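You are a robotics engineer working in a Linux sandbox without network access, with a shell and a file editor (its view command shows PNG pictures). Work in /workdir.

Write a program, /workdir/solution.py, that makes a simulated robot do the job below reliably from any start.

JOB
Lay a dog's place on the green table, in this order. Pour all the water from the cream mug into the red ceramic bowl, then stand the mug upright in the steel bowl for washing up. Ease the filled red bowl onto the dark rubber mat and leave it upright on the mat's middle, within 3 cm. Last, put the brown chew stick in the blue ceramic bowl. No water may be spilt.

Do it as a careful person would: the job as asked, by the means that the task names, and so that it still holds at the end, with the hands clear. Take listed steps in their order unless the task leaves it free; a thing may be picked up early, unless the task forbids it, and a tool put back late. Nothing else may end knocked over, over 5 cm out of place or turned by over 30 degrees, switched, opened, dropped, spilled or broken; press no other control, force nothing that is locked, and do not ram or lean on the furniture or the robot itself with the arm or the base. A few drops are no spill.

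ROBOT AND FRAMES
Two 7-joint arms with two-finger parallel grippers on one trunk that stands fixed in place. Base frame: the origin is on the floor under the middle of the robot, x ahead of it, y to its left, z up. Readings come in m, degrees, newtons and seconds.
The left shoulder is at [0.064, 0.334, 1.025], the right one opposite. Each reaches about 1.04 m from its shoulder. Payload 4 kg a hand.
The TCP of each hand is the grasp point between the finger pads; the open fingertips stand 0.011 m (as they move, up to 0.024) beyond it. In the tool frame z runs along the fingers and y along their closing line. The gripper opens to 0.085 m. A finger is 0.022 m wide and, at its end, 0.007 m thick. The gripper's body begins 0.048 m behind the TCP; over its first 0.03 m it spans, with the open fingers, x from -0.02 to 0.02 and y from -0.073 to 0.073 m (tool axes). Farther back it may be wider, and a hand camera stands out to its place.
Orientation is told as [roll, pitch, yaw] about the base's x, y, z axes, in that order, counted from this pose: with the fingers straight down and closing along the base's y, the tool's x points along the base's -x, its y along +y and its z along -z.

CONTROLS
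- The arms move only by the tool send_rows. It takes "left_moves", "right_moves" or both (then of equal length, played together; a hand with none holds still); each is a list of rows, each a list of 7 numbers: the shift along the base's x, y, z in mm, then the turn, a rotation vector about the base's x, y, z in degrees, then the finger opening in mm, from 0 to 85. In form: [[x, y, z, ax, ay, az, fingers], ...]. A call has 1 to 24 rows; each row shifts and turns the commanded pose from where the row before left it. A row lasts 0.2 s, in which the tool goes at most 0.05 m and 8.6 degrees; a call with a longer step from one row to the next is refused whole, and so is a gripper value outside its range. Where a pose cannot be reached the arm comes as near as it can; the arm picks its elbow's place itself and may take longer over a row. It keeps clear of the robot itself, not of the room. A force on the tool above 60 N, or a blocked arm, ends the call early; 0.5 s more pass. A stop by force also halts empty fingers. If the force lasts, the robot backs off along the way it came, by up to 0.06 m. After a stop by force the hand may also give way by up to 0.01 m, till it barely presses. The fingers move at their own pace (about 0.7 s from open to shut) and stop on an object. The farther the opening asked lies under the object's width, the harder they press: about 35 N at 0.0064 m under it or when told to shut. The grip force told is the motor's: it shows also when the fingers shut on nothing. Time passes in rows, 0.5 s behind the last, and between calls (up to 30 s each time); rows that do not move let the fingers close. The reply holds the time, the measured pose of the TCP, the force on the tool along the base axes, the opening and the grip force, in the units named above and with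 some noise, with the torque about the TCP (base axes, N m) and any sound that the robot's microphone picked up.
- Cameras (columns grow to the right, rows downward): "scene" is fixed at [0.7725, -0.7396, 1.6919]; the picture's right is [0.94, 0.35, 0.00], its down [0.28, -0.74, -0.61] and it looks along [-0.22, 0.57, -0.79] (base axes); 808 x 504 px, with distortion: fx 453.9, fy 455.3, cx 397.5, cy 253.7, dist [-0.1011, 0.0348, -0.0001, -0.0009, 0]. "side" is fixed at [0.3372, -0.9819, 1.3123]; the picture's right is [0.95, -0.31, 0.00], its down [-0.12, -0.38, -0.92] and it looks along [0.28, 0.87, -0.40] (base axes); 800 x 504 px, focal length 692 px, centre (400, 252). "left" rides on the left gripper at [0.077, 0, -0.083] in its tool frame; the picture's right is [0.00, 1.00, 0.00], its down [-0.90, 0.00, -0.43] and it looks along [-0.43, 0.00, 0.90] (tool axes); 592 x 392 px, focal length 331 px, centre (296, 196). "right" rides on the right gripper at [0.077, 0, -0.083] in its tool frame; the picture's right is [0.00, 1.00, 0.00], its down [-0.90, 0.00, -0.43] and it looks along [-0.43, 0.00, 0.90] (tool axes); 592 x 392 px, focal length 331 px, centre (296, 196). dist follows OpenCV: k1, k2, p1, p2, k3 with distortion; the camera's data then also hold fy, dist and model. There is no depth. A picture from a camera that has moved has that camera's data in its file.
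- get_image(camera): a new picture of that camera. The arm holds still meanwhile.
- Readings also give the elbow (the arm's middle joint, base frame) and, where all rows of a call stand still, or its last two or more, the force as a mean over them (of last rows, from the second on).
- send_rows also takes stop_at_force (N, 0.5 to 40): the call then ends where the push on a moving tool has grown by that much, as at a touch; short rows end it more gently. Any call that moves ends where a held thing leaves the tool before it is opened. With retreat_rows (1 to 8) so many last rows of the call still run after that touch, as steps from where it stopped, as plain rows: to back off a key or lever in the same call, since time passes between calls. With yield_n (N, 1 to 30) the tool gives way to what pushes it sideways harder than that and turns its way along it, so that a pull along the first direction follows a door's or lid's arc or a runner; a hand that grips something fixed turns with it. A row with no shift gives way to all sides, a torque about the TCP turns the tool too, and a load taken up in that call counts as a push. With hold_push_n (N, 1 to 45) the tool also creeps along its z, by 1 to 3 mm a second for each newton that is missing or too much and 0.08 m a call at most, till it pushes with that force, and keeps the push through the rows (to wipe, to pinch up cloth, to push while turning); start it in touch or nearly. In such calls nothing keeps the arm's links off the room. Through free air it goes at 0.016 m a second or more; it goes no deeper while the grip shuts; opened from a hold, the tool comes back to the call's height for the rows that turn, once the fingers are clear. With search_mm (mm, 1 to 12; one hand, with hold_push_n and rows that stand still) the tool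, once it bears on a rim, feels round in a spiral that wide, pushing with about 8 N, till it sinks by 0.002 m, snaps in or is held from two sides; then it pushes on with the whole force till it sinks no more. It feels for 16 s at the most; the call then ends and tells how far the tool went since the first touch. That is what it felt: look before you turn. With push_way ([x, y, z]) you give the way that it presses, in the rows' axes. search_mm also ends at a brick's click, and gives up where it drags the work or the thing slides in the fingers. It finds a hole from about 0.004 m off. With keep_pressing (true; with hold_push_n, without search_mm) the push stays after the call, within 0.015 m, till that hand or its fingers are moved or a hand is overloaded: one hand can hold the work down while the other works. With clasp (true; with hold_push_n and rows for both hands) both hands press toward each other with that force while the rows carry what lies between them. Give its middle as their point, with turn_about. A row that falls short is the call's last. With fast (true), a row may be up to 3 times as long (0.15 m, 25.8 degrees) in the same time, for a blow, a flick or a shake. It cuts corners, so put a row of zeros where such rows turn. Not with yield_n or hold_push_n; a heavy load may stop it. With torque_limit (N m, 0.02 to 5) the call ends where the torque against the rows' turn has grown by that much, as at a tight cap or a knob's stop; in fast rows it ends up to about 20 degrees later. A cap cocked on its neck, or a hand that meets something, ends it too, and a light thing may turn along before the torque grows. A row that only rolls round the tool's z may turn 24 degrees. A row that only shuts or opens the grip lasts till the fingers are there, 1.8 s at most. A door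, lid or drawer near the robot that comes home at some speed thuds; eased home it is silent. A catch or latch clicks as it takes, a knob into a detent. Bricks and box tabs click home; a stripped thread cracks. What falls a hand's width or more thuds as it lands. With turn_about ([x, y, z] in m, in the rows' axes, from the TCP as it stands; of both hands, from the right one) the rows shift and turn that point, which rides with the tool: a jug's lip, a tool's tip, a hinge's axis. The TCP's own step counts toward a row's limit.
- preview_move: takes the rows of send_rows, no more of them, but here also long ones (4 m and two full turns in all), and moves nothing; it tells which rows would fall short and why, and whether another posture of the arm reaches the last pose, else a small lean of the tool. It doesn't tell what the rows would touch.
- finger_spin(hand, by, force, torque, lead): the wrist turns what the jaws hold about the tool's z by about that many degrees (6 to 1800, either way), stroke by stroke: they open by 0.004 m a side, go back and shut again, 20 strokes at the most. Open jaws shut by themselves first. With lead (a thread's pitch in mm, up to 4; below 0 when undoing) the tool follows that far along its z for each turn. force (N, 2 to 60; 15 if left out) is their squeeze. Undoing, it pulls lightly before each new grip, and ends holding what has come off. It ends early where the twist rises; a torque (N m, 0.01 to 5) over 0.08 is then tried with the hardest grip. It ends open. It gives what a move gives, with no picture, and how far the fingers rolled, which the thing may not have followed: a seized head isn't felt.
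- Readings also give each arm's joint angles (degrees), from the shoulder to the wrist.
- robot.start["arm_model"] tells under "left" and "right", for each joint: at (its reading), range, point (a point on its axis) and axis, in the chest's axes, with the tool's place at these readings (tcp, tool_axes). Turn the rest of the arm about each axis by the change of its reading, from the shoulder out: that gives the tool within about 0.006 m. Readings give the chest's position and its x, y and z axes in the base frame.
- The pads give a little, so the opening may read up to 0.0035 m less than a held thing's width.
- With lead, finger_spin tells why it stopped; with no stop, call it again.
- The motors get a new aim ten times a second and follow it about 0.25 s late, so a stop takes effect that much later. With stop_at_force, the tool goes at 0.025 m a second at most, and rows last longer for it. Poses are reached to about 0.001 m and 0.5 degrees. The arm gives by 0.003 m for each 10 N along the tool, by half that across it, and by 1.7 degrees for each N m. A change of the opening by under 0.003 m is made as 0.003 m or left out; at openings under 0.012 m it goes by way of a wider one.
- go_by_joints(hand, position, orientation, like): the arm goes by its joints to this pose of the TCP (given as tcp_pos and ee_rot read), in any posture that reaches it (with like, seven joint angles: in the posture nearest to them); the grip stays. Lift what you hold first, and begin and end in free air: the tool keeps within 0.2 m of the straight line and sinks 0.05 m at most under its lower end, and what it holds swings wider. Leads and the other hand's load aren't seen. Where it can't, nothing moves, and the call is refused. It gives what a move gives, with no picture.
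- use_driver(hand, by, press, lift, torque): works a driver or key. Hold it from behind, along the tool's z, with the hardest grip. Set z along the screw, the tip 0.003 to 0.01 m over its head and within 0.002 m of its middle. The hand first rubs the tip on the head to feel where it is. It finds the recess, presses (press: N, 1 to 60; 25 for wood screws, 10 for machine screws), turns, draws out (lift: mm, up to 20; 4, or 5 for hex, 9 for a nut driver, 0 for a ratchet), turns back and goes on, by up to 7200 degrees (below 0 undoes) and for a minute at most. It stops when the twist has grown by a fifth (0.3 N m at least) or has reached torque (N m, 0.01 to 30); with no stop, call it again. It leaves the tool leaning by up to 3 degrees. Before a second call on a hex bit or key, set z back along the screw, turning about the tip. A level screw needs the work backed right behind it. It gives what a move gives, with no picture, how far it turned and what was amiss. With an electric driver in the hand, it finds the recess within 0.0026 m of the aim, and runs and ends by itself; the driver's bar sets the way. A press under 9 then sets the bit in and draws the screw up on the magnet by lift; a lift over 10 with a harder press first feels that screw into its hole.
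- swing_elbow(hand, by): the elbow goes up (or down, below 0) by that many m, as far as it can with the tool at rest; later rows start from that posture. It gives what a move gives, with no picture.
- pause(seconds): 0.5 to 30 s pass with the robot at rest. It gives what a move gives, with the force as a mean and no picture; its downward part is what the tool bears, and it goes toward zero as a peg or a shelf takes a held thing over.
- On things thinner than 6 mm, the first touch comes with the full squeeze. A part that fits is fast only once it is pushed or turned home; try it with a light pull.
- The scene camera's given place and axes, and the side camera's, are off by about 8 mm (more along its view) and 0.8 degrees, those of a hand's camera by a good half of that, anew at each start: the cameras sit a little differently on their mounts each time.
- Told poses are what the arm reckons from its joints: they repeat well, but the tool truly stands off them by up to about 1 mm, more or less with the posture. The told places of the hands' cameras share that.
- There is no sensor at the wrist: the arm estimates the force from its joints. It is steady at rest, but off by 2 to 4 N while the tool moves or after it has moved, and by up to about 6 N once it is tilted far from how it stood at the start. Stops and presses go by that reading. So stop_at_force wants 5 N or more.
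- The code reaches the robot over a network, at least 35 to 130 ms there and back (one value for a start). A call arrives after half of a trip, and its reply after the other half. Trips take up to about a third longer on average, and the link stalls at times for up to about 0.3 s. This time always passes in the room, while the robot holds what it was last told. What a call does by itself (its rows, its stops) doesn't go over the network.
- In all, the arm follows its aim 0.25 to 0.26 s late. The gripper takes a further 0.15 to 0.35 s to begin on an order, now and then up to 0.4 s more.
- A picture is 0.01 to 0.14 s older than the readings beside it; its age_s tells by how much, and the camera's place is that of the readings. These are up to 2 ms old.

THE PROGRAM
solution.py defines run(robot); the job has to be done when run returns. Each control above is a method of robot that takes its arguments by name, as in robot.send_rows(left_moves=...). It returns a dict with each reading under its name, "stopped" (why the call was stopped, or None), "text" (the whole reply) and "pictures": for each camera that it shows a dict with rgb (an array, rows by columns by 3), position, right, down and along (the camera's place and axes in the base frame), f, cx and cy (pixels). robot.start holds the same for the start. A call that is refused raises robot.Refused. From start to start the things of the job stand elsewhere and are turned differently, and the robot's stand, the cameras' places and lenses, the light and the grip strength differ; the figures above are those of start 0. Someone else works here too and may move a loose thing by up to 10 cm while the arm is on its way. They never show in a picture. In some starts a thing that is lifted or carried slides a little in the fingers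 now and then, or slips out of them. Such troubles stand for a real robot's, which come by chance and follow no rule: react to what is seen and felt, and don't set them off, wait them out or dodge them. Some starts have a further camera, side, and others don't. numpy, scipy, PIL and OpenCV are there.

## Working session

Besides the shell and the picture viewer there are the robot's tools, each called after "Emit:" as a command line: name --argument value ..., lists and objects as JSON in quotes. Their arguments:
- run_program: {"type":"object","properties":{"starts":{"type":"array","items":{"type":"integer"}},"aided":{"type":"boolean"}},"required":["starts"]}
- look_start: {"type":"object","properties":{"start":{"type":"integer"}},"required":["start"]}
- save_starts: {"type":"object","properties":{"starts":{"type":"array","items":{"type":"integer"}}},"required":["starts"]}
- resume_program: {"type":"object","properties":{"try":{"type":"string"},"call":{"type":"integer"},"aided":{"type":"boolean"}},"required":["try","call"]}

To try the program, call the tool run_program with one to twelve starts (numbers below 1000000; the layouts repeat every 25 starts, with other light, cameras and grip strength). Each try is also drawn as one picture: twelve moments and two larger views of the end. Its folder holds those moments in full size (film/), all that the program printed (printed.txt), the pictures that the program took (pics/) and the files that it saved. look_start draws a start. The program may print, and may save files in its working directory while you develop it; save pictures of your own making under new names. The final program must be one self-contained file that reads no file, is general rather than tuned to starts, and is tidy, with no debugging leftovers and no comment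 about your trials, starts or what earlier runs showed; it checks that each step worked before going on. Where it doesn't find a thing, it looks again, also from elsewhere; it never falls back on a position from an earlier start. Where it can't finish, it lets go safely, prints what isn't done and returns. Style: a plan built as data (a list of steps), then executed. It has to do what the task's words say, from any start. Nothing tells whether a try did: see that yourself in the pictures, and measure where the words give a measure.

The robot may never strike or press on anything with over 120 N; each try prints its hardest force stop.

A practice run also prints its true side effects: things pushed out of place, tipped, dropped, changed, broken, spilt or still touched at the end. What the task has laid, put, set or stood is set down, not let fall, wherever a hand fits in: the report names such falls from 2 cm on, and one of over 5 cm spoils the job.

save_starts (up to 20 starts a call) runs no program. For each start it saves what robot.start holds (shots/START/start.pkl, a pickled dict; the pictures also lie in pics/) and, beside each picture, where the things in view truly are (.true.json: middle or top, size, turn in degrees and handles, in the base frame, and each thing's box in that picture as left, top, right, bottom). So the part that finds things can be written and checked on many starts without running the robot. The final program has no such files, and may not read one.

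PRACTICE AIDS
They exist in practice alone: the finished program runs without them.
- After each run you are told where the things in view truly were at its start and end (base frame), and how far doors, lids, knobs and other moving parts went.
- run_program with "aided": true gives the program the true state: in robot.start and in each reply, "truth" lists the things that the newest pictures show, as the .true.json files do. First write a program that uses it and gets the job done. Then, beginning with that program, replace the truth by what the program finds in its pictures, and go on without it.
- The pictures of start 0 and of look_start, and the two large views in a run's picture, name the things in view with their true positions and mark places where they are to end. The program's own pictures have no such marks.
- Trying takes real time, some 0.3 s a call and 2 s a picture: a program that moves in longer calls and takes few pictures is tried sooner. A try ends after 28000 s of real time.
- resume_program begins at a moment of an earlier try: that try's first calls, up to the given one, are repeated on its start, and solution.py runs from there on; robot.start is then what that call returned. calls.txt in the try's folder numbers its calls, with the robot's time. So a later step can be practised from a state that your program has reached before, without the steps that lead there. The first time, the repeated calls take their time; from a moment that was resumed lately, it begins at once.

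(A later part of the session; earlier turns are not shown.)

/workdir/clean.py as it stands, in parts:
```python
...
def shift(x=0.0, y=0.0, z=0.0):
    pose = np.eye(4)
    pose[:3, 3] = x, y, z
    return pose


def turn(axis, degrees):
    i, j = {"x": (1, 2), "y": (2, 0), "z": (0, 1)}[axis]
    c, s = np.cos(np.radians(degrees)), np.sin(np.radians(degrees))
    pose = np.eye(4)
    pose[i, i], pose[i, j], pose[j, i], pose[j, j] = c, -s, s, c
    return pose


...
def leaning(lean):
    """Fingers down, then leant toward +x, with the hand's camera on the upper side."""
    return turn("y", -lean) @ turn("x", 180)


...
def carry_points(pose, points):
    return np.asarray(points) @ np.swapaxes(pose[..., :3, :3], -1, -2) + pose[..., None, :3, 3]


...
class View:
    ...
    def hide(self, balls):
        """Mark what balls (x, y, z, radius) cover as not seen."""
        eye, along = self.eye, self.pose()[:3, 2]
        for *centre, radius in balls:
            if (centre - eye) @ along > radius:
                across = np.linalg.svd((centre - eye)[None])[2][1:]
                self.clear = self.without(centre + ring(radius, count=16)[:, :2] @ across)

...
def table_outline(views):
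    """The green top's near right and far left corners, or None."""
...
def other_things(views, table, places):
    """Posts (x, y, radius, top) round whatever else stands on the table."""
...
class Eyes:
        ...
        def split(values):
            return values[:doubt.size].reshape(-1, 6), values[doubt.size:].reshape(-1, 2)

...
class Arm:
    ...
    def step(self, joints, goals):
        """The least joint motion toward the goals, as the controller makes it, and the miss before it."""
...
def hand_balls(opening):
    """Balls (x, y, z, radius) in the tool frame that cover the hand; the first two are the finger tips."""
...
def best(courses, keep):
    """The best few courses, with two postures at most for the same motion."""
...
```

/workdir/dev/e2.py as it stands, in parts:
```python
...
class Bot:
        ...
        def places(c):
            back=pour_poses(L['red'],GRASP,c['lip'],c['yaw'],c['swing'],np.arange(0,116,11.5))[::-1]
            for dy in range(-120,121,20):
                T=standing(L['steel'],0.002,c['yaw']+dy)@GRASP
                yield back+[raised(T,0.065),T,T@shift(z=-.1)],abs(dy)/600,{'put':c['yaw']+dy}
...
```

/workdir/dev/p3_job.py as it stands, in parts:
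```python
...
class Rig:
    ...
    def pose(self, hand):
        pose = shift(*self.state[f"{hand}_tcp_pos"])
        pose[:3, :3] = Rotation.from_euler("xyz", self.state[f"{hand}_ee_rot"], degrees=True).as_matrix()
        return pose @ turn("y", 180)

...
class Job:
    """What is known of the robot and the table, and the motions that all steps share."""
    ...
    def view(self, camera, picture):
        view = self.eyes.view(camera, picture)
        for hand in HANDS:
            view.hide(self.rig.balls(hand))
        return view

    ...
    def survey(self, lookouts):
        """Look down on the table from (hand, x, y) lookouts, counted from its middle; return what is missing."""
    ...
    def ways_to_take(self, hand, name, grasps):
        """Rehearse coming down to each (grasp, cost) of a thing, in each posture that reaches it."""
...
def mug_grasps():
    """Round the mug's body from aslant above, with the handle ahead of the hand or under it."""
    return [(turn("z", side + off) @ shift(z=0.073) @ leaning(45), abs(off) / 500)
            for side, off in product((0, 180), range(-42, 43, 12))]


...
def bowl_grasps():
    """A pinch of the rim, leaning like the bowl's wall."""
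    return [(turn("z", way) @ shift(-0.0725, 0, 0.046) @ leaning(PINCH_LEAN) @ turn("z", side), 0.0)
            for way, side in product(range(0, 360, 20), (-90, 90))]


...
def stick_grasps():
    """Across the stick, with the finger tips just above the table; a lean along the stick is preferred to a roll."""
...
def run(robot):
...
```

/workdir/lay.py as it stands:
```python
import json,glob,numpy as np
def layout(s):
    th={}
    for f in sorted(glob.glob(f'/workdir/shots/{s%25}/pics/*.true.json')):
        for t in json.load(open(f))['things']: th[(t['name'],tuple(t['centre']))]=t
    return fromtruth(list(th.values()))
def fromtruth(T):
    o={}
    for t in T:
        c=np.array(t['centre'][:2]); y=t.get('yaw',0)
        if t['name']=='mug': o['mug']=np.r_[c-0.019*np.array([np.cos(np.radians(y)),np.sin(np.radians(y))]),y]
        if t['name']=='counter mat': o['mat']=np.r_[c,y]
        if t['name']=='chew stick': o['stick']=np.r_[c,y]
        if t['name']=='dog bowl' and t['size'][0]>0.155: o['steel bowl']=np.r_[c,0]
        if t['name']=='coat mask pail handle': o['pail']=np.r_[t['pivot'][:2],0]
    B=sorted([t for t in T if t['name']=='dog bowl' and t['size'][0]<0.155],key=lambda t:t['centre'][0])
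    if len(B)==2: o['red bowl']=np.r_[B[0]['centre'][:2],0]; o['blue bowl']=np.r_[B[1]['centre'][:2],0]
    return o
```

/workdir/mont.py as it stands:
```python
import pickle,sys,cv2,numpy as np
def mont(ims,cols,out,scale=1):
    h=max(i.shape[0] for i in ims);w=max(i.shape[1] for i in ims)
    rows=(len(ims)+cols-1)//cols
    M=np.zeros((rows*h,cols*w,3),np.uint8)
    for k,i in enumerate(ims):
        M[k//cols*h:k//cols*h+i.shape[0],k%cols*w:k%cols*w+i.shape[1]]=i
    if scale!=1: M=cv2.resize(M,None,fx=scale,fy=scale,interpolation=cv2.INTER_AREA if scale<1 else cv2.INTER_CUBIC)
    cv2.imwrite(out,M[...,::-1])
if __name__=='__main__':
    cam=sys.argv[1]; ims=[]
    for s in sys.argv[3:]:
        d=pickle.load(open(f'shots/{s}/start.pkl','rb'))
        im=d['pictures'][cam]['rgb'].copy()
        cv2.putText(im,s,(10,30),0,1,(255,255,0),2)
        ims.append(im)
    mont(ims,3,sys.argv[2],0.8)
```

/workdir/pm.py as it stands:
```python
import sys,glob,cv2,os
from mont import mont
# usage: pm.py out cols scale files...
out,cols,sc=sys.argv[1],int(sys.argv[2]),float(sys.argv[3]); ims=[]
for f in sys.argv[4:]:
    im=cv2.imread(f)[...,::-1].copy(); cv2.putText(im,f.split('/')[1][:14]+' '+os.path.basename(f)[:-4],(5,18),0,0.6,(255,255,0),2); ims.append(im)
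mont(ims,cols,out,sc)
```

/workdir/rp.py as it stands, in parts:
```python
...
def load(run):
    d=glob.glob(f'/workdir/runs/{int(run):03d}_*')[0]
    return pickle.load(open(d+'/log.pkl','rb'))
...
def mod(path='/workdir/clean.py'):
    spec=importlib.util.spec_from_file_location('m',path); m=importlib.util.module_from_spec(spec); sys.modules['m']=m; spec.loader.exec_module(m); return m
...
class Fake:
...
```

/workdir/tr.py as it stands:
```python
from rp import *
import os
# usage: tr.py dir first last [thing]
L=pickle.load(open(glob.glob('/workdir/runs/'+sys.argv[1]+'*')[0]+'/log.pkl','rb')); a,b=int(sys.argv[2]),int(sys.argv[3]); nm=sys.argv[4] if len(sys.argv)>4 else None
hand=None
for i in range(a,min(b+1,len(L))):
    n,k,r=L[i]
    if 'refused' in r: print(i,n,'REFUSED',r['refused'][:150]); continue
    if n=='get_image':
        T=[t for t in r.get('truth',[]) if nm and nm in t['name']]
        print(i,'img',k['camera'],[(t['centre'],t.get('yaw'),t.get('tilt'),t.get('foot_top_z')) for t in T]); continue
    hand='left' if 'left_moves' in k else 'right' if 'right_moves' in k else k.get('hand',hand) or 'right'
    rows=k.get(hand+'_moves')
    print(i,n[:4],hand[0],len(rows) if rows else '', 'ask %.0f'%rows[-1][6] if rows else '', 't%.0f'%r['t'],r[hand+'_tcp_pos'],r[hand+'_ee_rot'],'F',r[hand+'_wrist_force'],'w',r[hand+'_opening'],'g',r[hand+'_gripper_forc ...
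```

Emit:
run_program --starts '[0,3,4,5,6,7,8,9]' --aided true

```text
start 0: the simulator could not run this start; take another

start 3: the simulator could not run this start; take another

start 4: the program ran to its end; ended at 308 s after 121 calls; force stops 0; side effects: none; picture: runs/012_start4/film.png
truly, at the start (base frame, m): mug middle [0.428, -0.062, 0.847], turned -90.0 degrees; dog bowl middle [0.591, -0.041, 0.822], turned -1.0 degrees; dog bowl middle [0.73, 0.186, 0.824], turned 180.0 degrees; counter mat middle [0.51, 0.166, 0.801], turned -90.0 degrees; chew stick middle [0.799, -0.157, 0.807], turned -102.0 degrees; dog bowl middle [0.8, 0.016, 0.822], turned 180.0 degrees; coat mask pail handle middle [0.579, 0.361, 0.937], turned to 42.3 degrees (shut -100.0, open 100.0); coat mask pail middle [0.565, 0.396, 0.856], turned -158.0 degrees
truly, at the end (base frame, m): mug middle [0.733, 0.172, 0.851], turned -75.0 degrees; dog bowl middle [0.51, 0.166, 0.824], turned -2.0 degrees; dog bowl middle [0.73, 0.186, 0.824], turned 180.0 degrees; counter mat middle [0.51, 0.166, 0.801], turned -90.0 degrees; chew stick middle [0.8, 0.017, 0.824], turned -131.0 degrees; dog bowl middle [0.8, 0.016, 0.822], turned 180.0 degrees; coat mask pail handle middle [0.579, 0.361, 0.937], turned to 42.3 degrees (shut -100.0, open 100.0); bath front flap middle [0.328, -0.641, 0.801], turned to -0.0 degrees (shut 0.0, open 88.0)
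truly, parts that move: coat mask pail handle turns from -100 (shut) to 100 (open) degrees: 42.3 at the start, 42.3 to 42.3 on the way, 42.3 at the end; bath front flap turns from 0 (shut) to 88 (open) degrees: -0 at the start, -0 to -0 on the way, -0 at the end; coat balm pail handle turns from -100 (shut) to 100 (open) degrees: 100 at the start, 100 to 100 on the way, 100 at the end
[10] taking the mug with the left hand
[60]    [60] stop: stopped in row 14 (left hand): the force on the tool changed by as much as was asked; the commanded pose now l
[66] taking the red bowl with the left hand
[94] taking the stick with the right hand
real 2487 s, cpu 302 s

start 5: the simulator could not run this start; take another

start 6: the simulator could not run this start; take another

start 7: the simulator could not run this start; take another

start 8: the simulator could not run this start; take another

start 9: the simulator could not run this start; take another
```

```bash
cd /workdir; free -m; nproc; cat /sys/fs/cgroup/memory.max /sys/fs/cgroup/memory.peak /sys/fs/cgroup/memory.events 2>/dev/null; for d in runs/012_*; do echo $d $(ls $d | tr '\n' ' ') $(ls $d/pics 2>/dev/null | wc -l); tail -n 3 $d/printed.txt; ls -l --time-style=full-iso $d/pics 2>/dev/null | awk 'NR==2{print $7} END{print $7}'; done; ps aux --sort=-%cpu | head -8
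```

```text
               total        used        free      shared  buff/cache   available
Mem:            3984         341        3642          13         219        3642
Swap:              0           0           0
2
runs/012_start0 pics printed.txt solution.py 80
[10] taking the mug with the right hand
[69] taking the red bowl with the right hand
00:00:00.000000000
00:00:00.000000000
runs/012_start3 pics printed.txt solution.py 98
[69] taking the red bowl with the right hand
[89]    [89] stop: stopped in row 7 (right hand): the force on the tool changed by as much as was asked; the commanded pose now l
[96] taking the stick with the right hand
00:00:00.000000000
00:00:00.000000000
runs/012_start4 calls.txt film film.png log.pkl pics printed.txt solution.py 120
[66] taking the red bowl with the left hand
[94] taking the stick with the right hand
real 2487 s, cpu 302 s
00:00:00.000000000
00:00:00.000000000
runs/012_start5 pics printed.txt solution.py 104
[80] taking the red bowl with the left hand
[100]    [100] stop: stopped in row 7 (left hand): the force on the tool changed by as much as was asked; the commanded pose now li
[107] taking the stick with the right hand
00:00:00.000000000
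00:00:00.000000000
runs/012_start6 pics printed.txt solution.py 94
[78] taking the mug with the left hand
[89] SETBACK the mug has been moved
[102] taking the mug with the left hand
00:00:00.000000000
00:00:00.000000000
runs/012_start7 pics printed.txt solution.py 92
[10] taking the mug with the left hand
[61]    [61] stop: stopped in row 14 (left hand): the force on the tool changed by as much as was asked; the commanded pose now l
[67] taking the red bowl with the right hand
00:00:00.000000000
00:00:00.000000000
runs/012_start8 pics printed.txt solution.py 98
[61]    [61] stop: stopped in row 14 (left hand): the force on the tool changed by as much as was asked; the commanded pose now l
[67] taking the red bowl with the left hand
[88]    [88] stop: stopped in row 8 (left hand): the force on the tool changed by as much as was asked; the commanded pose now li
00:00:00.000000000
00:00:00.000000000
runs/012_start9 pics printed.txt solution.py 90
[10] taking the mug with the left hand
[60]    [60] stop: stopped in row 14 (left hand): the force on the tool changed by as much as was asked; the commanded pose now l
[66] taking the red bowl with the left hand
00:00:00.000000000
00:00:00.000000000
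USER       PID %CPU %MEM    VSZ   RSS TTY      STAT START   TIME COMMAND
root        51  8.2  0.0      0     0 ?        S    04:59  10:27 [kswapd0]
root       353  0.6  0.0      0     0 ?        I<   04:59   0:51 [kworker/1:1H-kblockd]
root         1  0.3  0.3  65148 13028 ?        S<Ll 04:59   0:29 /process_api --firecracker-init --addr 0.0.0.0:2024 --max-ws-buffer-size 32768 --block-local-connections --log-vsock-port 5002 --control-vsock-port 5001 --listen-vsock-port 2024 --tcp-readiness-only --auth-required
root      2198  0.1  0.0      0     0 ?        I    07:02   0:00 [kdamond.0]
root      2021  0.1  0.0      0     0 ?        I    06:18   0:02 [kworker/1:2-cgroup_pidlist_destroy]
root      1284  0.0  0.0      0     0 ?        I    05:31   0:04 [kworker/0:0-cgroup_free]
```

```bash
cd /workdir; for s in 0 3 5 6 7; do echo == $s; cut -c1-120 runs/012_start$s/printed.txt; done; cat > mem.py <<'EOF'
from rp import *
import resource,time
L=pickle.load(open(glob.glob('/workdir/runs/'+sys.argv[1]+'*')[0]+'/log.pkl','rb')); m=mod()
def hook(i):
    global last
    r=resource.getrusage(0).ru_maxrss//1024
    if r>last+30: print(i,r,'MB'); last=r
last=0
try: m.run(Fake(L,hook=hook))
except End as e: print(e)
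print(resource.getrusage(0).ru_maxrss//1024,'MB',time.process_time())
EOF
python3 mem.py 012_start4
```

```text
== 0
[10] taking the mug with the right hand
[69] taking the red bowl with the right hand
== 3
[10] taking the mug with the left hand
[62]    [62] stop: stopped in row 14 (left hand): the force on the tool changed by as much as was asked; the commanded p
[69] taking the red bowl with the right hand
[89]    [89] stop: stopped in row 7 (right hand): the force on the tool changed by as much as was asked; the commanded p
[96] taking the stick with the right hand
== 5
[10] SETBACK no way was found to take the mug and bring it where it belongs
[20] SETBACK no way was found to take the mug and bring it where it belongs
[28] SETBACK no way was found to take the mug and bring it where it belongs
[36] SETBACK no way was found to take the mug and bring it where it belongs
[45] SETBACK no way was found to take the mug and bring it where it belongs
[53] SETBACK no way was found to take the mug and bring it where it belongs
[62] SETBACK no way was found to take the mug and bring it where it belongs
[70] SETBACK no way was found to take the mug and bring it where it belongs
[80] taking the red bowl with the left hand
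[100]    [100] stop: stopped in row 7 (left hand): the force on the tool changed by as much as was asked; the commanded 
[107] taking the stick with the right hand
== 6
[10] taking the mug with the left hand
[21] SETBACK the mug has been moved
[32] taking the mug with the left hand
[45] SETBACK the mug has been moved
[56] taking the mug with the left hand
[68] SETBACK the mug has been moved
[78] taking the mug with the left hand
[89] SETBACK the mug has been moved
[102] taking the mug with the left hand
== 7
[10] taking the mug with the left hand
[61]    [61] stop: stopped in row 14 (left hand): the force on the tool changed by as much as was asked; the commanded p
[67] taking the red bowl with the right hand
0 193 MB
6 226 MB
taking the mug with the left hand
10 339 MB
43 374 MB
57 406 MB
taking the red bowl with the left hand
66 447 MB
81 479 MB
taking the stick with the right hand
94 549 MB
576 MB 26.328681332
```

```bash
cd /workdir; ls runs/012_start6/pics | grep png | tr '\n' ' '; cat runs/012_start6/pics/019_left.json | head -c 900; python3 -c "
from lay import *
print(layout(6)); print(layout(5))"; python3 pm.py v/a.png 3 0.9 $(ls runs/012_start6/pics/*_left.png | sed -n '2,10p')
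```

```text
000_left.png 000_right.png 000_scene.png 000_side.png 005_scene.png 006_side.png 008_right.png 012_left.png 020_left.png 023_left.png 025_left.png 027_left.png 034_scene.png 035_side.png 037_right.png 041_left.png 049_left.png 052_left.png 054_left.png 057_left.png 059_left.png 066_scene.png 067_side.png 069_right.png 073_left.png 079_left.png 081_left.png 084_left.png 086_left.png 088_left.png 093_scene.png 094_side.png 096_right.png 100_left.png 106_left.png 109_left.png 111_left.png 113_left.png 119_scene.png 120_side.png 122_right.png 125_left.png 128_right.png 134_left.png 136_left.png 138_left.png 140_left.png {'mug': array([  0.51645448,  -0.2765    , 150.        ]), 'steel bowl': array([0.78 , 0.074, 0.   ]), 'mat': array([ 5.6e-01,  5.4e-02, -9.0e+01]), 'stick': array([   0.9  ,   -0.276, -140.   ]), 'pail': array([0.615, 0.284, 0.   ]), 'red bowl': array([ 0.67 , -0.176,  0.   ]), 'blue bowl': array([ 0.888, -0.134,  0.   ])}
{'mug': array([ 4.40029747e-01, -2.77801520e-02, -1.15000000e+02]), 'steel bowl': array([0.73 , 0.284, 0.   ]), 'mat': array([  0.51 ,   0.264, -90.   ]), 'stick': array([ 7.88e-01, -3.50e-02,  5.40e+01]), 'pail': array([0.565, 0.494, 0.   ]), 'red bowl': array([0.62 , 0.034, 0.   ]), 'blue bowl': array([0.8  , 0.114, 0.   ])}cat: runs/012_start6/pics/019_left.json: No such file or directory
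```

View /workdir/v/a.png

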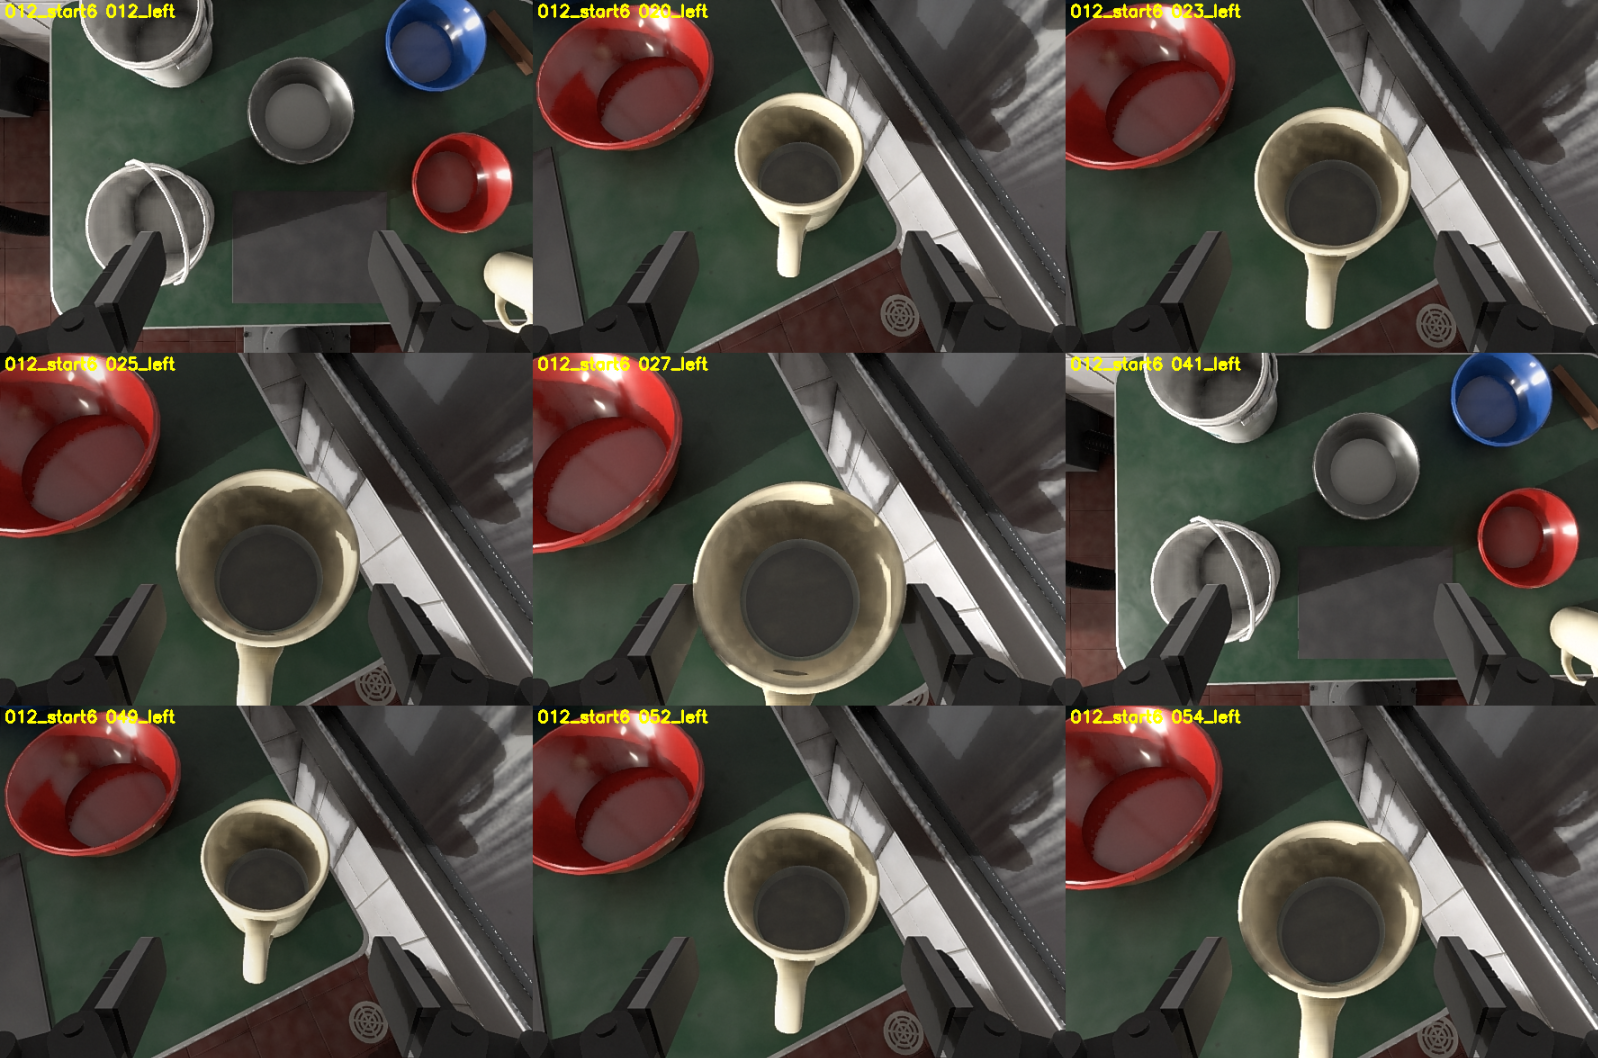

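```bash
cd /workdir; cat > pl.py <<'EOF'
"""offline planner harness with true places"""
from rp import *
from lay import layout
import time,json
def table_of(s):
    for f in sorted(glob.glob(f'/workdir/shots/{s%25}/pics/*.true.json')):
        for t in json.load(open(f))['things']:
            if t['name']=='folding grooming table': c=np.array(t['centre'][:2]); return np.array([c-[.2815,.42],c+[.2815,.42]])
    c=layout(s)['steel bowl'][:2]-[0.082,0]; return np.array([c-[.2815,.42],c+[.2815,.42]])
def make(m,s,lay=None):
    d=pickle.load(open(f'/workdir/shots/{s}/start.pkl','rb'))
    class R:
        start=d
        class Refused(Exception): pass
    job=m.Job(R())
    lay=lay or layout(s)
    job.eyes.table=table_of(s)
    c=job.eyes.table.mean(0)
    job.eyes.posts=[(c[0]-0.083,c[1]+0.21,0.10,0.98),(c[0]+0.197,c[1]+0.21,0.10,0.98)]
    job.eyes.places={k:v.copy() for k,v in lay.items() if k!='pail'}
    for h in m.HANDS:
        arm=job.rig.arms[h]; pose=m.shift(0.30,1.55*arm.shoulder[1],1.22)@m.leaning(10)
        q=np.radians([[0,15,0,80,0,70,0]])
        for _ in range(30): q,_=arm.step(q,pose[None])
        job.rig.state[h+'_joint angles']=np.degrees(q[0]).tolist(); job.rig.state[h+'_tcp_pos']=pose[:3,3].tolist()
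        job.rig.state[h+'_ee_rot']=m.Rotation.from_matrix((pose@m.turn('y',180))[:3,:3]).as_euler('xyz',degrees=True).tolist()
    return job
if __name__=='__main__':
    m=mod()
    for s in map(int,sys.argv[1:]):
        job=make(m,s); out=[]
        for name,grasps,stages in (('mug',m.mug_grasps(),(m.ways_to_pour,m.ways_to_stand)),('red bowl',m.bowl_grasps(),(m.ways_to_mat,)),('stick',m.stick_grasps(),(m.ways_to_blue_bowl,))):
            for h in m.HANDS:
                c=job.ways_to_take(h,name,grasps); n=[len(c)]; c=m.best(c,40)
                for f in stages: c=f(job,c); n.append(len(c))
                b=m.best(c,1)
                out.append('%s %s %s %s'%(name[:3],h[0],n,'e%.2f c%.2f'%(b[0].ease,b[0].cost) if b else '-'))
            if name=='mug': job.eyes.places['mug']=job.eyes.places['steel bowl'].copy(); job.lifts['mug']=0.004
            if name=='red bowl': job.eyes.places['red bowl']=job.eyes.places['mat'].copy()
        print(s,' | '.join(out),flush=True)
EOF
python3 -c "
from pl import *
for s in range(20): print(s, table_of(s).mean(0).round(3), {k:v.round(2).tolist() for k,v in layout(s).items() if k in('mug','red bowl','steel bowl','stick','pail')})
"; export OMP_NUM_THREADS=1 OPENBLAS_NUM_THREADS=1; (python3 pl.py 0 1 2 3 4 5 6 7 8 9 > /tmp/a.txt &  python3 pl.py 10 11 12 13 14 15 16 17 18 19 > /tmp/b.txt; wait); cat /tmp/a.txt /tmp/b.txt
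```

```text
0 [ 0.698 -0.055] {'mug': [0.47, -0.38, -39.0], 'steel bowl': [0.78, -0.06, 0.0], 'stick': [0.91, -0.42, -149.0], 'pail': [0.62, 0.16, 0.0], 'red bowl': [0.67, -0.3, 0.0]}
1 [0.623 0.19 ] {'mug': [0.4, -0.02, -85.0], 'steel bowl': [0.7, 0.19, 0.0], 'stick': [0.83, -0.17, 65.0], 'pail': [0.54, 0.4, 0.0], 'red bowl': [0.59, -0.09, 0.0]}
2 [0.558 0.14 ] {'mug': [0.37, -0.21, -180.0], 'steel bowl': [0.64, 0.14, 0.0], 'stick': [0.8, -0.22, 36.0], 'pail': [0.48, 0.35, 0.0], 'red bowl': [0.54, -0.17, 0.0]}
3 [0.698 0.049] {'mug': [0.46, -0.29, 21.0], 'steel bowl': [0.82, 0.04, 0.0], 'stick': [0.88, -0.27, 2.0], 'pail': [0.62, 0.26, 0.0], 'red bowl': [0.67, -0.2, 0.0]}
4 [0.648 0.186] {'mug': [0.43, -0.04, -90.0], 'steel bowl': [0.73, 0.19, 0.0], 'stick': [0.8, -0.16, -102.0], 'pail': [0.56, 0.4, 0.0], 'red bowl': [0.59, -0.04, 0.0]}
5 [0.648 0.284] {'mug': [0.44, -0.03, -115.0], 'steel bowl': [0.73, 0.28, 0.0], 'stick': [0.79, -0.04, 54.0], 'pail': [0.56, 0.49, 0.0], 'red bowl': [0.62, 0.03, 0.0]}
6 [0.698 0.074] {'mug': [0.52, -0.28, 150.0], 'steel bowl': [0.78, 0.07, 0.0], 'stick': [0.9, -0.28, -140.0], 'pail': [0.62, 0.28, 0.0], 'red bowl': [0.67, -0.18, 0.0]}
7 [0.62  0.062] {'mug': [0.42, -0.29, 15.0], 'steel bowl': [0.7, 0.06, 0.0], 'stick': [0.82, -0.25, -167.0], 'pail': [0.56, 0.27, 0.0], 'red bowl': [0.62, -0.19, 0.0]}
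8 [0.57 0.14] {'mug': [0.39, -0.22, -135.0], 'steel bowl': [0.65, 0.14, 0.0], 'stick': [0.68, -0.22, 126.0], 'pail': [0.49, 0.35, 0.0], 'red bowl': [0.54, -0.11, 0.0]}
9 [0.648 0.189] {'mug': [0.47, -0.1, 148.0], 'steel bowl': [0.73, 0.19, 0.0], 'stick': [0.82, -0.15, 16.0], 'pail': [0.56, 0.4, 0.0], 'red bowl': [0.62, -0.06, 0.0]}
10 [0.648 0.203] {'mug': [0.48, -0.11, -177.0], 'steel bowl': [0.73, 0.2, 0.0], 'stick': [0.83, -0.14, 112.0], 'pail': [0.56, 0.41, 0.0], 'red bowl': [0.64, -0.04, 0.0]}
11 [0.648 0.16 ] {'mug': [0.41, -0.04, 0.0], 'steel bowl': [0.73, 0.16, 0.0], 'stick': [0.75, -0.19, -115.0], 'pail': [0.56, 0.37, 0.0], 'red bowl': [0.6, -0.16, 0.0]}
12 [0.588 0.19 ] {'mug': [0.39, -0.04, 179.0], 'steel bowl': [0.67, 0.19, 0.0], 'stick': [0.75, -0.14, -89.0], 'pail': [0.5, 0.4, 0.0], 'red bowl': [0.56, -0.06, 0.0]}
13 [0.606 0.09 ] {'mug': [0.44, -0.12, 176.0], 'steel bowl': [0.7, 0.08, 0.0], 'stick': [0.79, -0.28, 71.0], 'pail': [0.52, 0.3, 0.0], 'red bowl': [0.58, -0.16, 0.0]}
14 [0.648 0.307] {'mug': [0.46, 0.07, -147.0], 'steel bowl': [0.73, 0.31, 0.0], 'stick': [0.76, -0.06, 40.0], 'red bowl': [0.62, 0.06, 0.0]}
15 [0.648 0.059] {'mug': [0.46, -0.3, -101.0], 'steel bowl': [0.73, 0.06, 0.0], 'stick': [0.77, -0.32, -112.0], 'pail': [0.56, 0.27, 0.0], 'red bowl': [0.62, -0.19, 0.0]}
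16 [0.624 0.19 ] {'mug': [0.45, -0.11, -106.0], 'steel bowl': [0.71, 0.19, 0.0], 'stick': [0.76, -0.18, 92.0], 'pail': [0.54, 0.4, 0.0], 'red bowl': [0.6, -0.06, 0.0]}
17 [0.648 0.17 ] {'mug': [0.46, -0.14, -101.0], 'steel bowl': [0.73, 0.17, 0.0], 'stick': [0.85, -0.19, 143.0], 'pail': [0.56, 0.38, 0.0], 'red bowl': [0.61, -0.12, 0.0]}
18 [0.6  0.09] {'mug': [0.4, -0.18, 180.0], 'steel bowl': [0.68, 0.09, 0.0], 'stick': [0.66, -0.07, -90.0], 'pail': [0.52, 0.3, 0.0], 'red bowl': [0.54, -0.25, 0.0]}
19 [0.648 0.204] {'mug': [0.44, -0.15, -47.0], 'steel bowl': [0.73, 0.2, 0.0], 'stick': [0.88, -0.09, -20.0], 'pail': [0.56, 0.41, 0.0], 'red bowl': [0.62, -0.05, 0.0]}
0 mug r [27, 21, 60] e0.86 c0.09 | mug l [39, 0, 0] - | red r [147, 621] e1.00 c0.00 | red l [0, 0] - | sti r [265, 60] e1.00 c0.28 | sti l [0, 0] -
1 mug r [73, 35, 60] e0.74 c0.04 | mug l [64, 35, 60] e0.86 c0.10 | red r [137, 797] e0.74 c0.00 | red l [105, 455] e1.00 c0.00 | sti r [164, 60] e0.74 c0.50 | sti l [0, 0] -
2 mug r [7, 7, 40] e0.47 c0.11 | mug l [15, 23, 60] e0.86 c0.26 | red r [173, 796] e0.78 c0.00 | red l [100, 774] e1.00 c0.00 | sti r [175, 60] e0.45 c0.14 | sti l [21, 18] e0.37 c0.94
3 mug r [22, 21, 60] e0.69 c0.06 | mug l [21, 20, 60] e0.86 c0.08 | red r [129, 593] e1.00 c0.00 | red l [54, 168] e1.00 c0.00 | sti r [369, 60] e1.00 c0.16 | sti l [13, 7] e0.83 c1.00
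4 mug r [71, 39, 60] e0.74 c0.03 | mug l [68, 35, 59] e0.86 c0.10 | red r [137, 836] e0.74 c0.00 | red l [107, 563] e1.00 c0.00 | sti r [244, 60] e0.74 c0.33 | sti l [94, 58] e1.00 c0.84
5 mug r [64, 36, 60] e0.62 c0.13 | mug l [57, 38, 54] e0.83 c0.06 | red r [108, 522] e0.75 c0.00 | red l [133, 589] e1.00 c0.00 | sti r [277, 60] e0.75 c0.09 | sti l [235, 60] e1.00 c0.60
6 mug r [35, 38, 60] e0.86 c0.05 | mug l [49, 34, 60] e0.86 c0.03 | red r [131, 571] e1.00 c0.00 | red l [57, 223] e1.00 c0.00 | sti r [260, 60] e1.00 c0.28 | sti l [0, 0] -
7 mug r [0, 0, 0] - | mug l [17, 15, 59] e0.86 c0.11 | red r [165, 620] e1.00 c0.00 | red l [97, 139] e1.00 c0.00 | sti r [495, 58] e0.96 c0.18 | sti l [42, 14] e0.05 c0.81
8 mug r [3, 6, 42] e0.32 c0.19 | mug l [45, 24, 60] e0.86 c0.15 | red r [155, 706] e0.78 c0.00 | red l [110, 493] e1.00 c0.00 | sti r [332, 58] e0.78 c0.09 | sti l [458, 55] e1.00 c0.09
9 mug r [57, 39, 60] e0.74 c0.04 | mug l [51, 37, 60] e0.86 c0.04 | red r [129, 754] e0.74 c0.00 | red l [116, 458] e1.00 c0.00 | sti r [470, 60] e0.74 c0.07 | sti l [183, 56] e1.00 c0.34
10 mug r [35, 38, 60] e0.74 c0.05 | mug l [39, 32, 58] e0.86 c0.01 | red r [125, 696] e0.74 c0.00 | red l [126, 423] e1.00 c0.00 | sti r [313, 60] e0.74 c0.53 | sti l [208, 56] e1.00 c0.54
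11 mug r [35, 27, 60] e0.74 c0.20 | mug l [35, 38, 59] e0.81 c0.06 | red r [137, 612] e0.74 c0.00 | red l [91, 356] e1.00 c0.00 | sti r [212, 60] e0.74 c0.07 | sti l [123, 60] e1.00 c0.80
12 mug r [19, 35, 60] e0.68 c0.08 | mug l [24, 35, 60] e0.71 c0.06 | red r [139, 880] e0.74 c0.00 | red l [116, 745] e1.00 c0.00 | sti r [217, 60] e0.74 c0.40 | sti l [213, 58] e0.94 c0.55
13 mug r [29, 36, 60] e0.86 c0.04 | mug l [34, 37, 59] e0.86 c0.01 | red r [166, 872] e1.00 c0.00 | red l [101, 348] e1.00 c0.00 | sti r [169, 60] e1.00 c0.44 | sti l [0, 0] -
14 mug r [54, 39, 60] e0.70 c0.05 | mug l [61, 38, 55] e0.86 c0.04 | red r [111, 506] e0.74 c0.00 | red l [137, 603] e1.00 c0.00 | sti r [198, 40] e0.74 c0.54 | sti l [283, 60] e1.00 c0.48
15 mug r [43, 37, 60] e0.86 c0.13 | mug l [58, 11, 42] e0.86 c0.13 | red r [161, 666] e1.00 c0.00 | red l [76, 214] e1.00 c0.00 | sti r [199, 60] e0.85 c0.24 | sti l [0, 0] -
16 mug r [61, 38, 60] e0.74 c0.01 | mug l [69, 37, 57] e0.86 c0.14 | red r [142, 843] e0.74 c0.00 | red l [101, 485] e1.00 c0.00 | sti r [222, 60] e0.74 c0.49 | sti l [144, 60] e1.00 c0.49
17 mug r [70, 38, 60] e0.74 c0.06 | mug l [67, 29, 55] e0.86 c0.11 | red r [146, 815] e0.74 c0.00 | red l [106, 398] e1.00 c0.00 | sti r [366, 60] e0.74 c0.11 | sti l [160, 60] e0.86 c0.35
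18 mug r [18, 18, 60] e0.86 c0.12 | mug l [23, 36, 58] e0.86 c0.01 | red r [134, 567] e1.00 c0.00 | red l [71, 236] e1.00 c0.00 | sti r [317, 60] e1.00 c0.31 | sti l [211, 44] e1.00 c0.64
19 mug r [43, 33, 60] e0.74 c0.07 | mug l [60, 30, 59] e0.86 c0.04 | red r [128, 725] e0.74 c0.00 | red l [117, 460] e1.00 c0.00 | sti r [242, 60] e0.55 c0.14 | sti l [113, 46] e0.44 c0.30
```

```bash
cd /workdir; ls runs/012_start5/pics | grep png | head -14 | tr '\n' ' '; cat runs/012_start5/pics/000_left.json; cat > t7.py <<'EOF'
from pl import *
from mont import mont
m=mod(); job=make(m,5); d='/workdir/runs/012_start5/pics/'
job.eyes.places={}; job.eyes.posts=[]
fs=[f for f in sorted(glob.glob(d+'*.png')) if '000_' not in f][:4]
V=[]
for f in fs:
    cam=f.split('_')[-1][:-4]; j=json.load(open(f[:-4]+'.json')); j['rgb']=cv2.imread(f)[...,::-1]
    V.append(job.view(cam,j) if cam in('scene','side') else job.eyes.view(cam,j))
    if cam in m.HANDS:
        tool=V[-1].told@np.linalg.inv(np.array([[0,-.9,-.43,.077],[1,0,0,0],[0,-.43,.9,-.083],[0,0,0,1]]))
        b=m.hand_balls(0.085); V[-1].hide(np.c_[m.carry_points(tool,b[:,:3]),b[:,3]])
job.eyes.table=m.table_outline(job.first_views); print(job.eyes.table, table_of(5))
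print(job.eyes.survey(V,job.lifts,job.first_views)); print(job.eyes.places); print(layout(5))
t=m.table_outline(V); print(t); print(np.round(m.other_things(V,t,job.eyes.places),3))
mont([v.rgb.astype(np.uint8) for v in V]+[np.repeat((v.colours['green']*v.clear*255).astype(np.uint8)[...,None],3,2) for v in V],4,'v/a.png',0.6)
EOF
python3 t7.py
```

```text
000_left.png 000_right.png 000_scene.png 000_side.png 005_scene.png 006_side.png 009_right.png 013_left.png 018_scene.png 019_side.png 022_right.png 026_left.png 028_scene.png 029_side.png {"position": [0.341, 0.1929, 1.1801], "right": [0.0013, 1.0, -0.001], "down": [0.9023, -0.0007, 0.431], "along": [0.431, -0.0014, -0.9023], "f": 331.3, "cx": 296.0, "cy": 196.0, "age_s": 0.03}[[ 0.352 -0.148]
 [ 0.923  0.538]] [[ 0.3665 -0.136 ]
 [ 0.9295  0.704 ]]
[]
{'mug': array([ 4.40832451e-01, -2.90084294e-02,  2.43000000e+02]), 'red bowl': array([0.61974696, 0.03463205, 0.        ]), 'blue bowl': array([0.79883644, 0.11412274, 0.        ]), 'steel bowl': array([0.72962467, 0.28323296, 0.        ]), 'mat': array([ 0.51037218,  0.26380291, 90.09101183]), 'stick': array([ 7.87856543e-01, -3.55632273e-02,  5.39617965e+01])}
{'mug': array([ 4.40029747e-01, -2.77801520e-02, -1.15000000e+02]), 'steel bowl': array([0.73 , 0.284, 0.   ]), 'mat': array([  0.51 ,   0.264, -90.   ]), 'stick': array([ 7.88e-01, -3.50e-02,  5.40e+01]), 'pail': array([0.565, 0.494, 0.   ]), 'red bowl': array([0.62 , 0.034, 0.   ]), 'blue bowl': array([0.8  , 0.114, 0.   ])}
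[[ 0.372 -0.138]
 [ 0.928  0.693]]
[[0.562 0.572 0.111 0.98 ]
 [0.842 0.497 0.083 0.98 ]
 [0.867 0.612 0.06  0.98 ]
 [0.682 0.287 0.053 0.98 ]]
```

View /workdir/v/a.png

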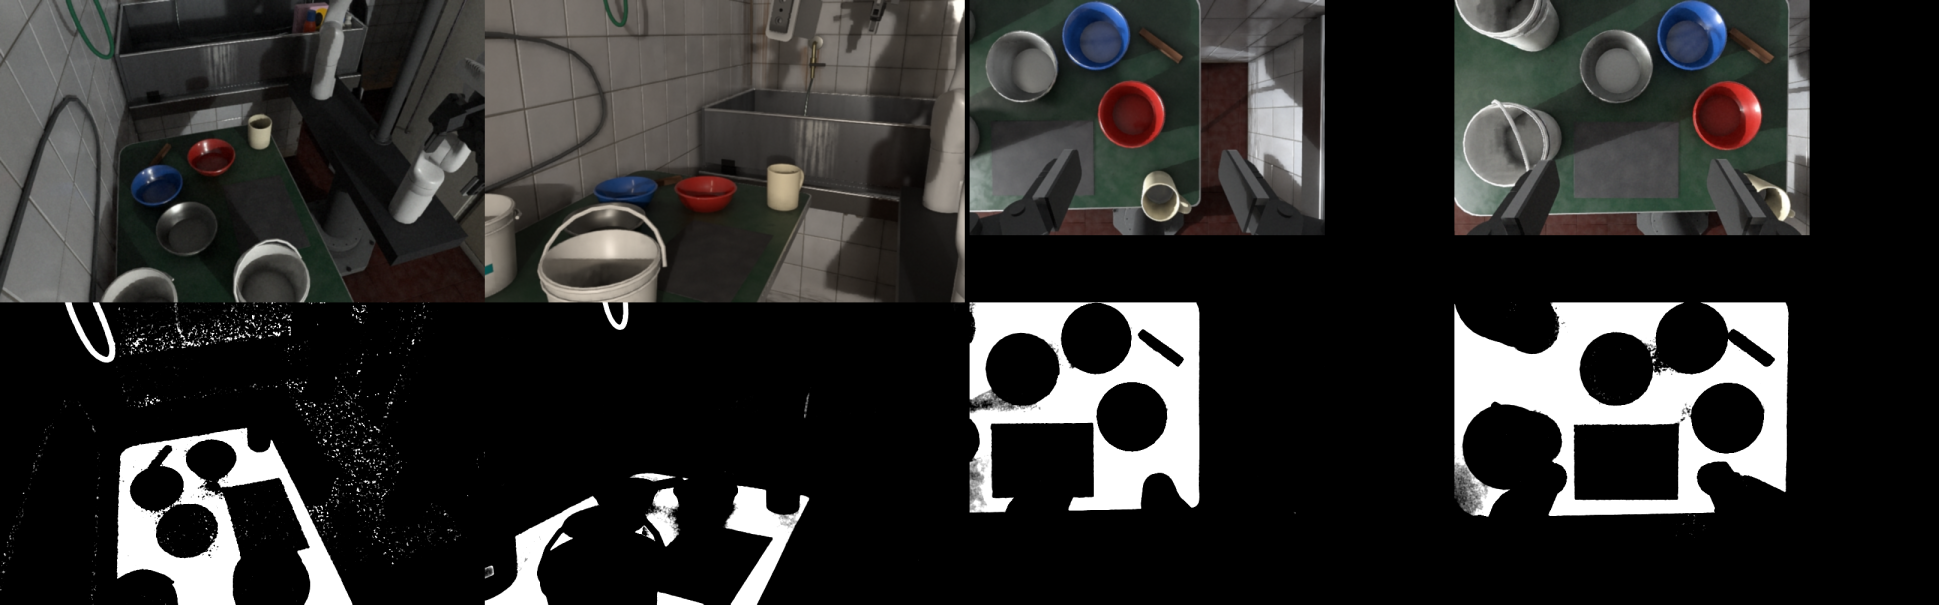

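```bash
cd /workdir; python3 tr.py 006_start1 80 94 "dog bowl" | cut -c1-220; ls runs/006_start1/pics | grep png | sed -n '38,50p' | tr '\n' ' '; python3 pm.py v/a.png 3 0.9 $(ls runs/006_start1/pics/*_left.png | tail -8) $(ls runs/012_start3/pics/*_right.png | tail -6 | head -1)
```

```text
80 send l 6 ask 30 t160 [0.5533, -0.0249, 0.8463] [-16.4, 0.1, 29.8] F [-0.1, 0.9, 0.4] w 0.0299 g 0.1 
81 img left [([0.589, -0.088, 0.822], -56.0, 0, [0.799, 0.845]), ([0.705, 0.19, 0.824], 180.0, 0, [0.799, 0.848]), ([0.822, -0.014, 0.822], 96.0, 0, [0.799, 0.845])]
82 send l 1 ask 0 t162 [0.5525, -0.0259, 0.8462] [-16.4, 0.1, 30.1] F [-1.4, -0.7, 0.4] w 0.0052 g 35.6 
83 send l 8 ask 0 t164 [0.5528, -0.0249, 0.8579] [-16.3, 0.0, 30.2] F [1.6, 0.8, -3.5] w 0.0052 g 35.3 
84 img left [([0.592, -0.086, 0.834], -53.0, 1, [0.81, 0.857]), ([0.705, 0.19, 0.824], 180.0, 0, [0.799, 0.848]), ([0.822, -0.014, 0.822], 96.0, 0, [0.799, 0.845])]
85 send l 17 ask 0 t168 [0.5011, 0.1042, 0.8584] [-16.3, 0.3, 30.2] F [1.2, 1.2, -4.8] w 0.0052 g 36.2 
86 send l 17 ask 0 t172 [0.4484, 0.2323, 0.8576] [-16.6, 0.1, 30.1] F [1.4, -1.5, -5.0] w 0.0052 g 35.6 
87 img left [([0.487, 0.172, 0.834], -53.0, 0, [0.81, 0.857]), ([0.705, 0.19, 0.824], 180.0, 0, [0.799, 0.848]), ([0.822, -0.014, 0.822], 96.0, 0, [0.799, 0.845])]
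88 img left [([0.487, 0.172, 0.834], -53.0, 0, [0.81, 0.857]), ([0.705, 0.19, 0.824], 180.0, 0, [0.799, 0.848]), ([0.822, -0.014, 0.822], 96.0, 0, [0.799, 0.845])]
89 send l 7 ask 0 t176 [0.4489, 0.2337, 0.8482] [-16.7, 0.0, 30.1] F [0.2, -1.2, -1.9] w 0.0052 g 35.8 stopped in row 7 (left hand): 
90 img left [([0.488, 0.173, 0.824], -53.0, 0, [0.801, 0.847]), ([0.705, 0.19, 0.824], 180.0, 0, [0.799, 0.848]), ([0.822, -0.014, 0.822], 96.0, 0, [0.799, 0.845])]
91 send l 1 ask 30 t177 [0.4485, 0.2328, 0.8482] [-16.5, 0.0, 29.7] F [0.0, 0.1, -0.1] w 0.0299 g 0.1 
92 send l 12 ask 30 t180 [0.4351, 0.2575, 0.9441] [-16.5, 0.0, 29.7] F [0.4, -0.2, 0.3] w 0.0299 g 0.0 
93 img left [([0.488, 0.173, 0.824], -53.0, 0, [0.801, 0.847]), ([0.705, 0.19, 0.824], 180.0, 0, [0.799, 0.848]), ([0.822, -0.014, 0.822], 96.0, 0, [0.799, 0.845])]
94 send l 8 ask 30 t182 [0.4348, 0.2573, 1.0901] [-16.5, 0.0, 29.7] F [1.5, -0.9, 0.2] w 0.0299 g 0.1 
092_left.png 095_left.png 098_left.png 100_left.png 102_left.png 106_left.png 109_left.png 110_left.png 113_left.png 116_left.png 125_right.png 128_right.png 130_right.png 
```

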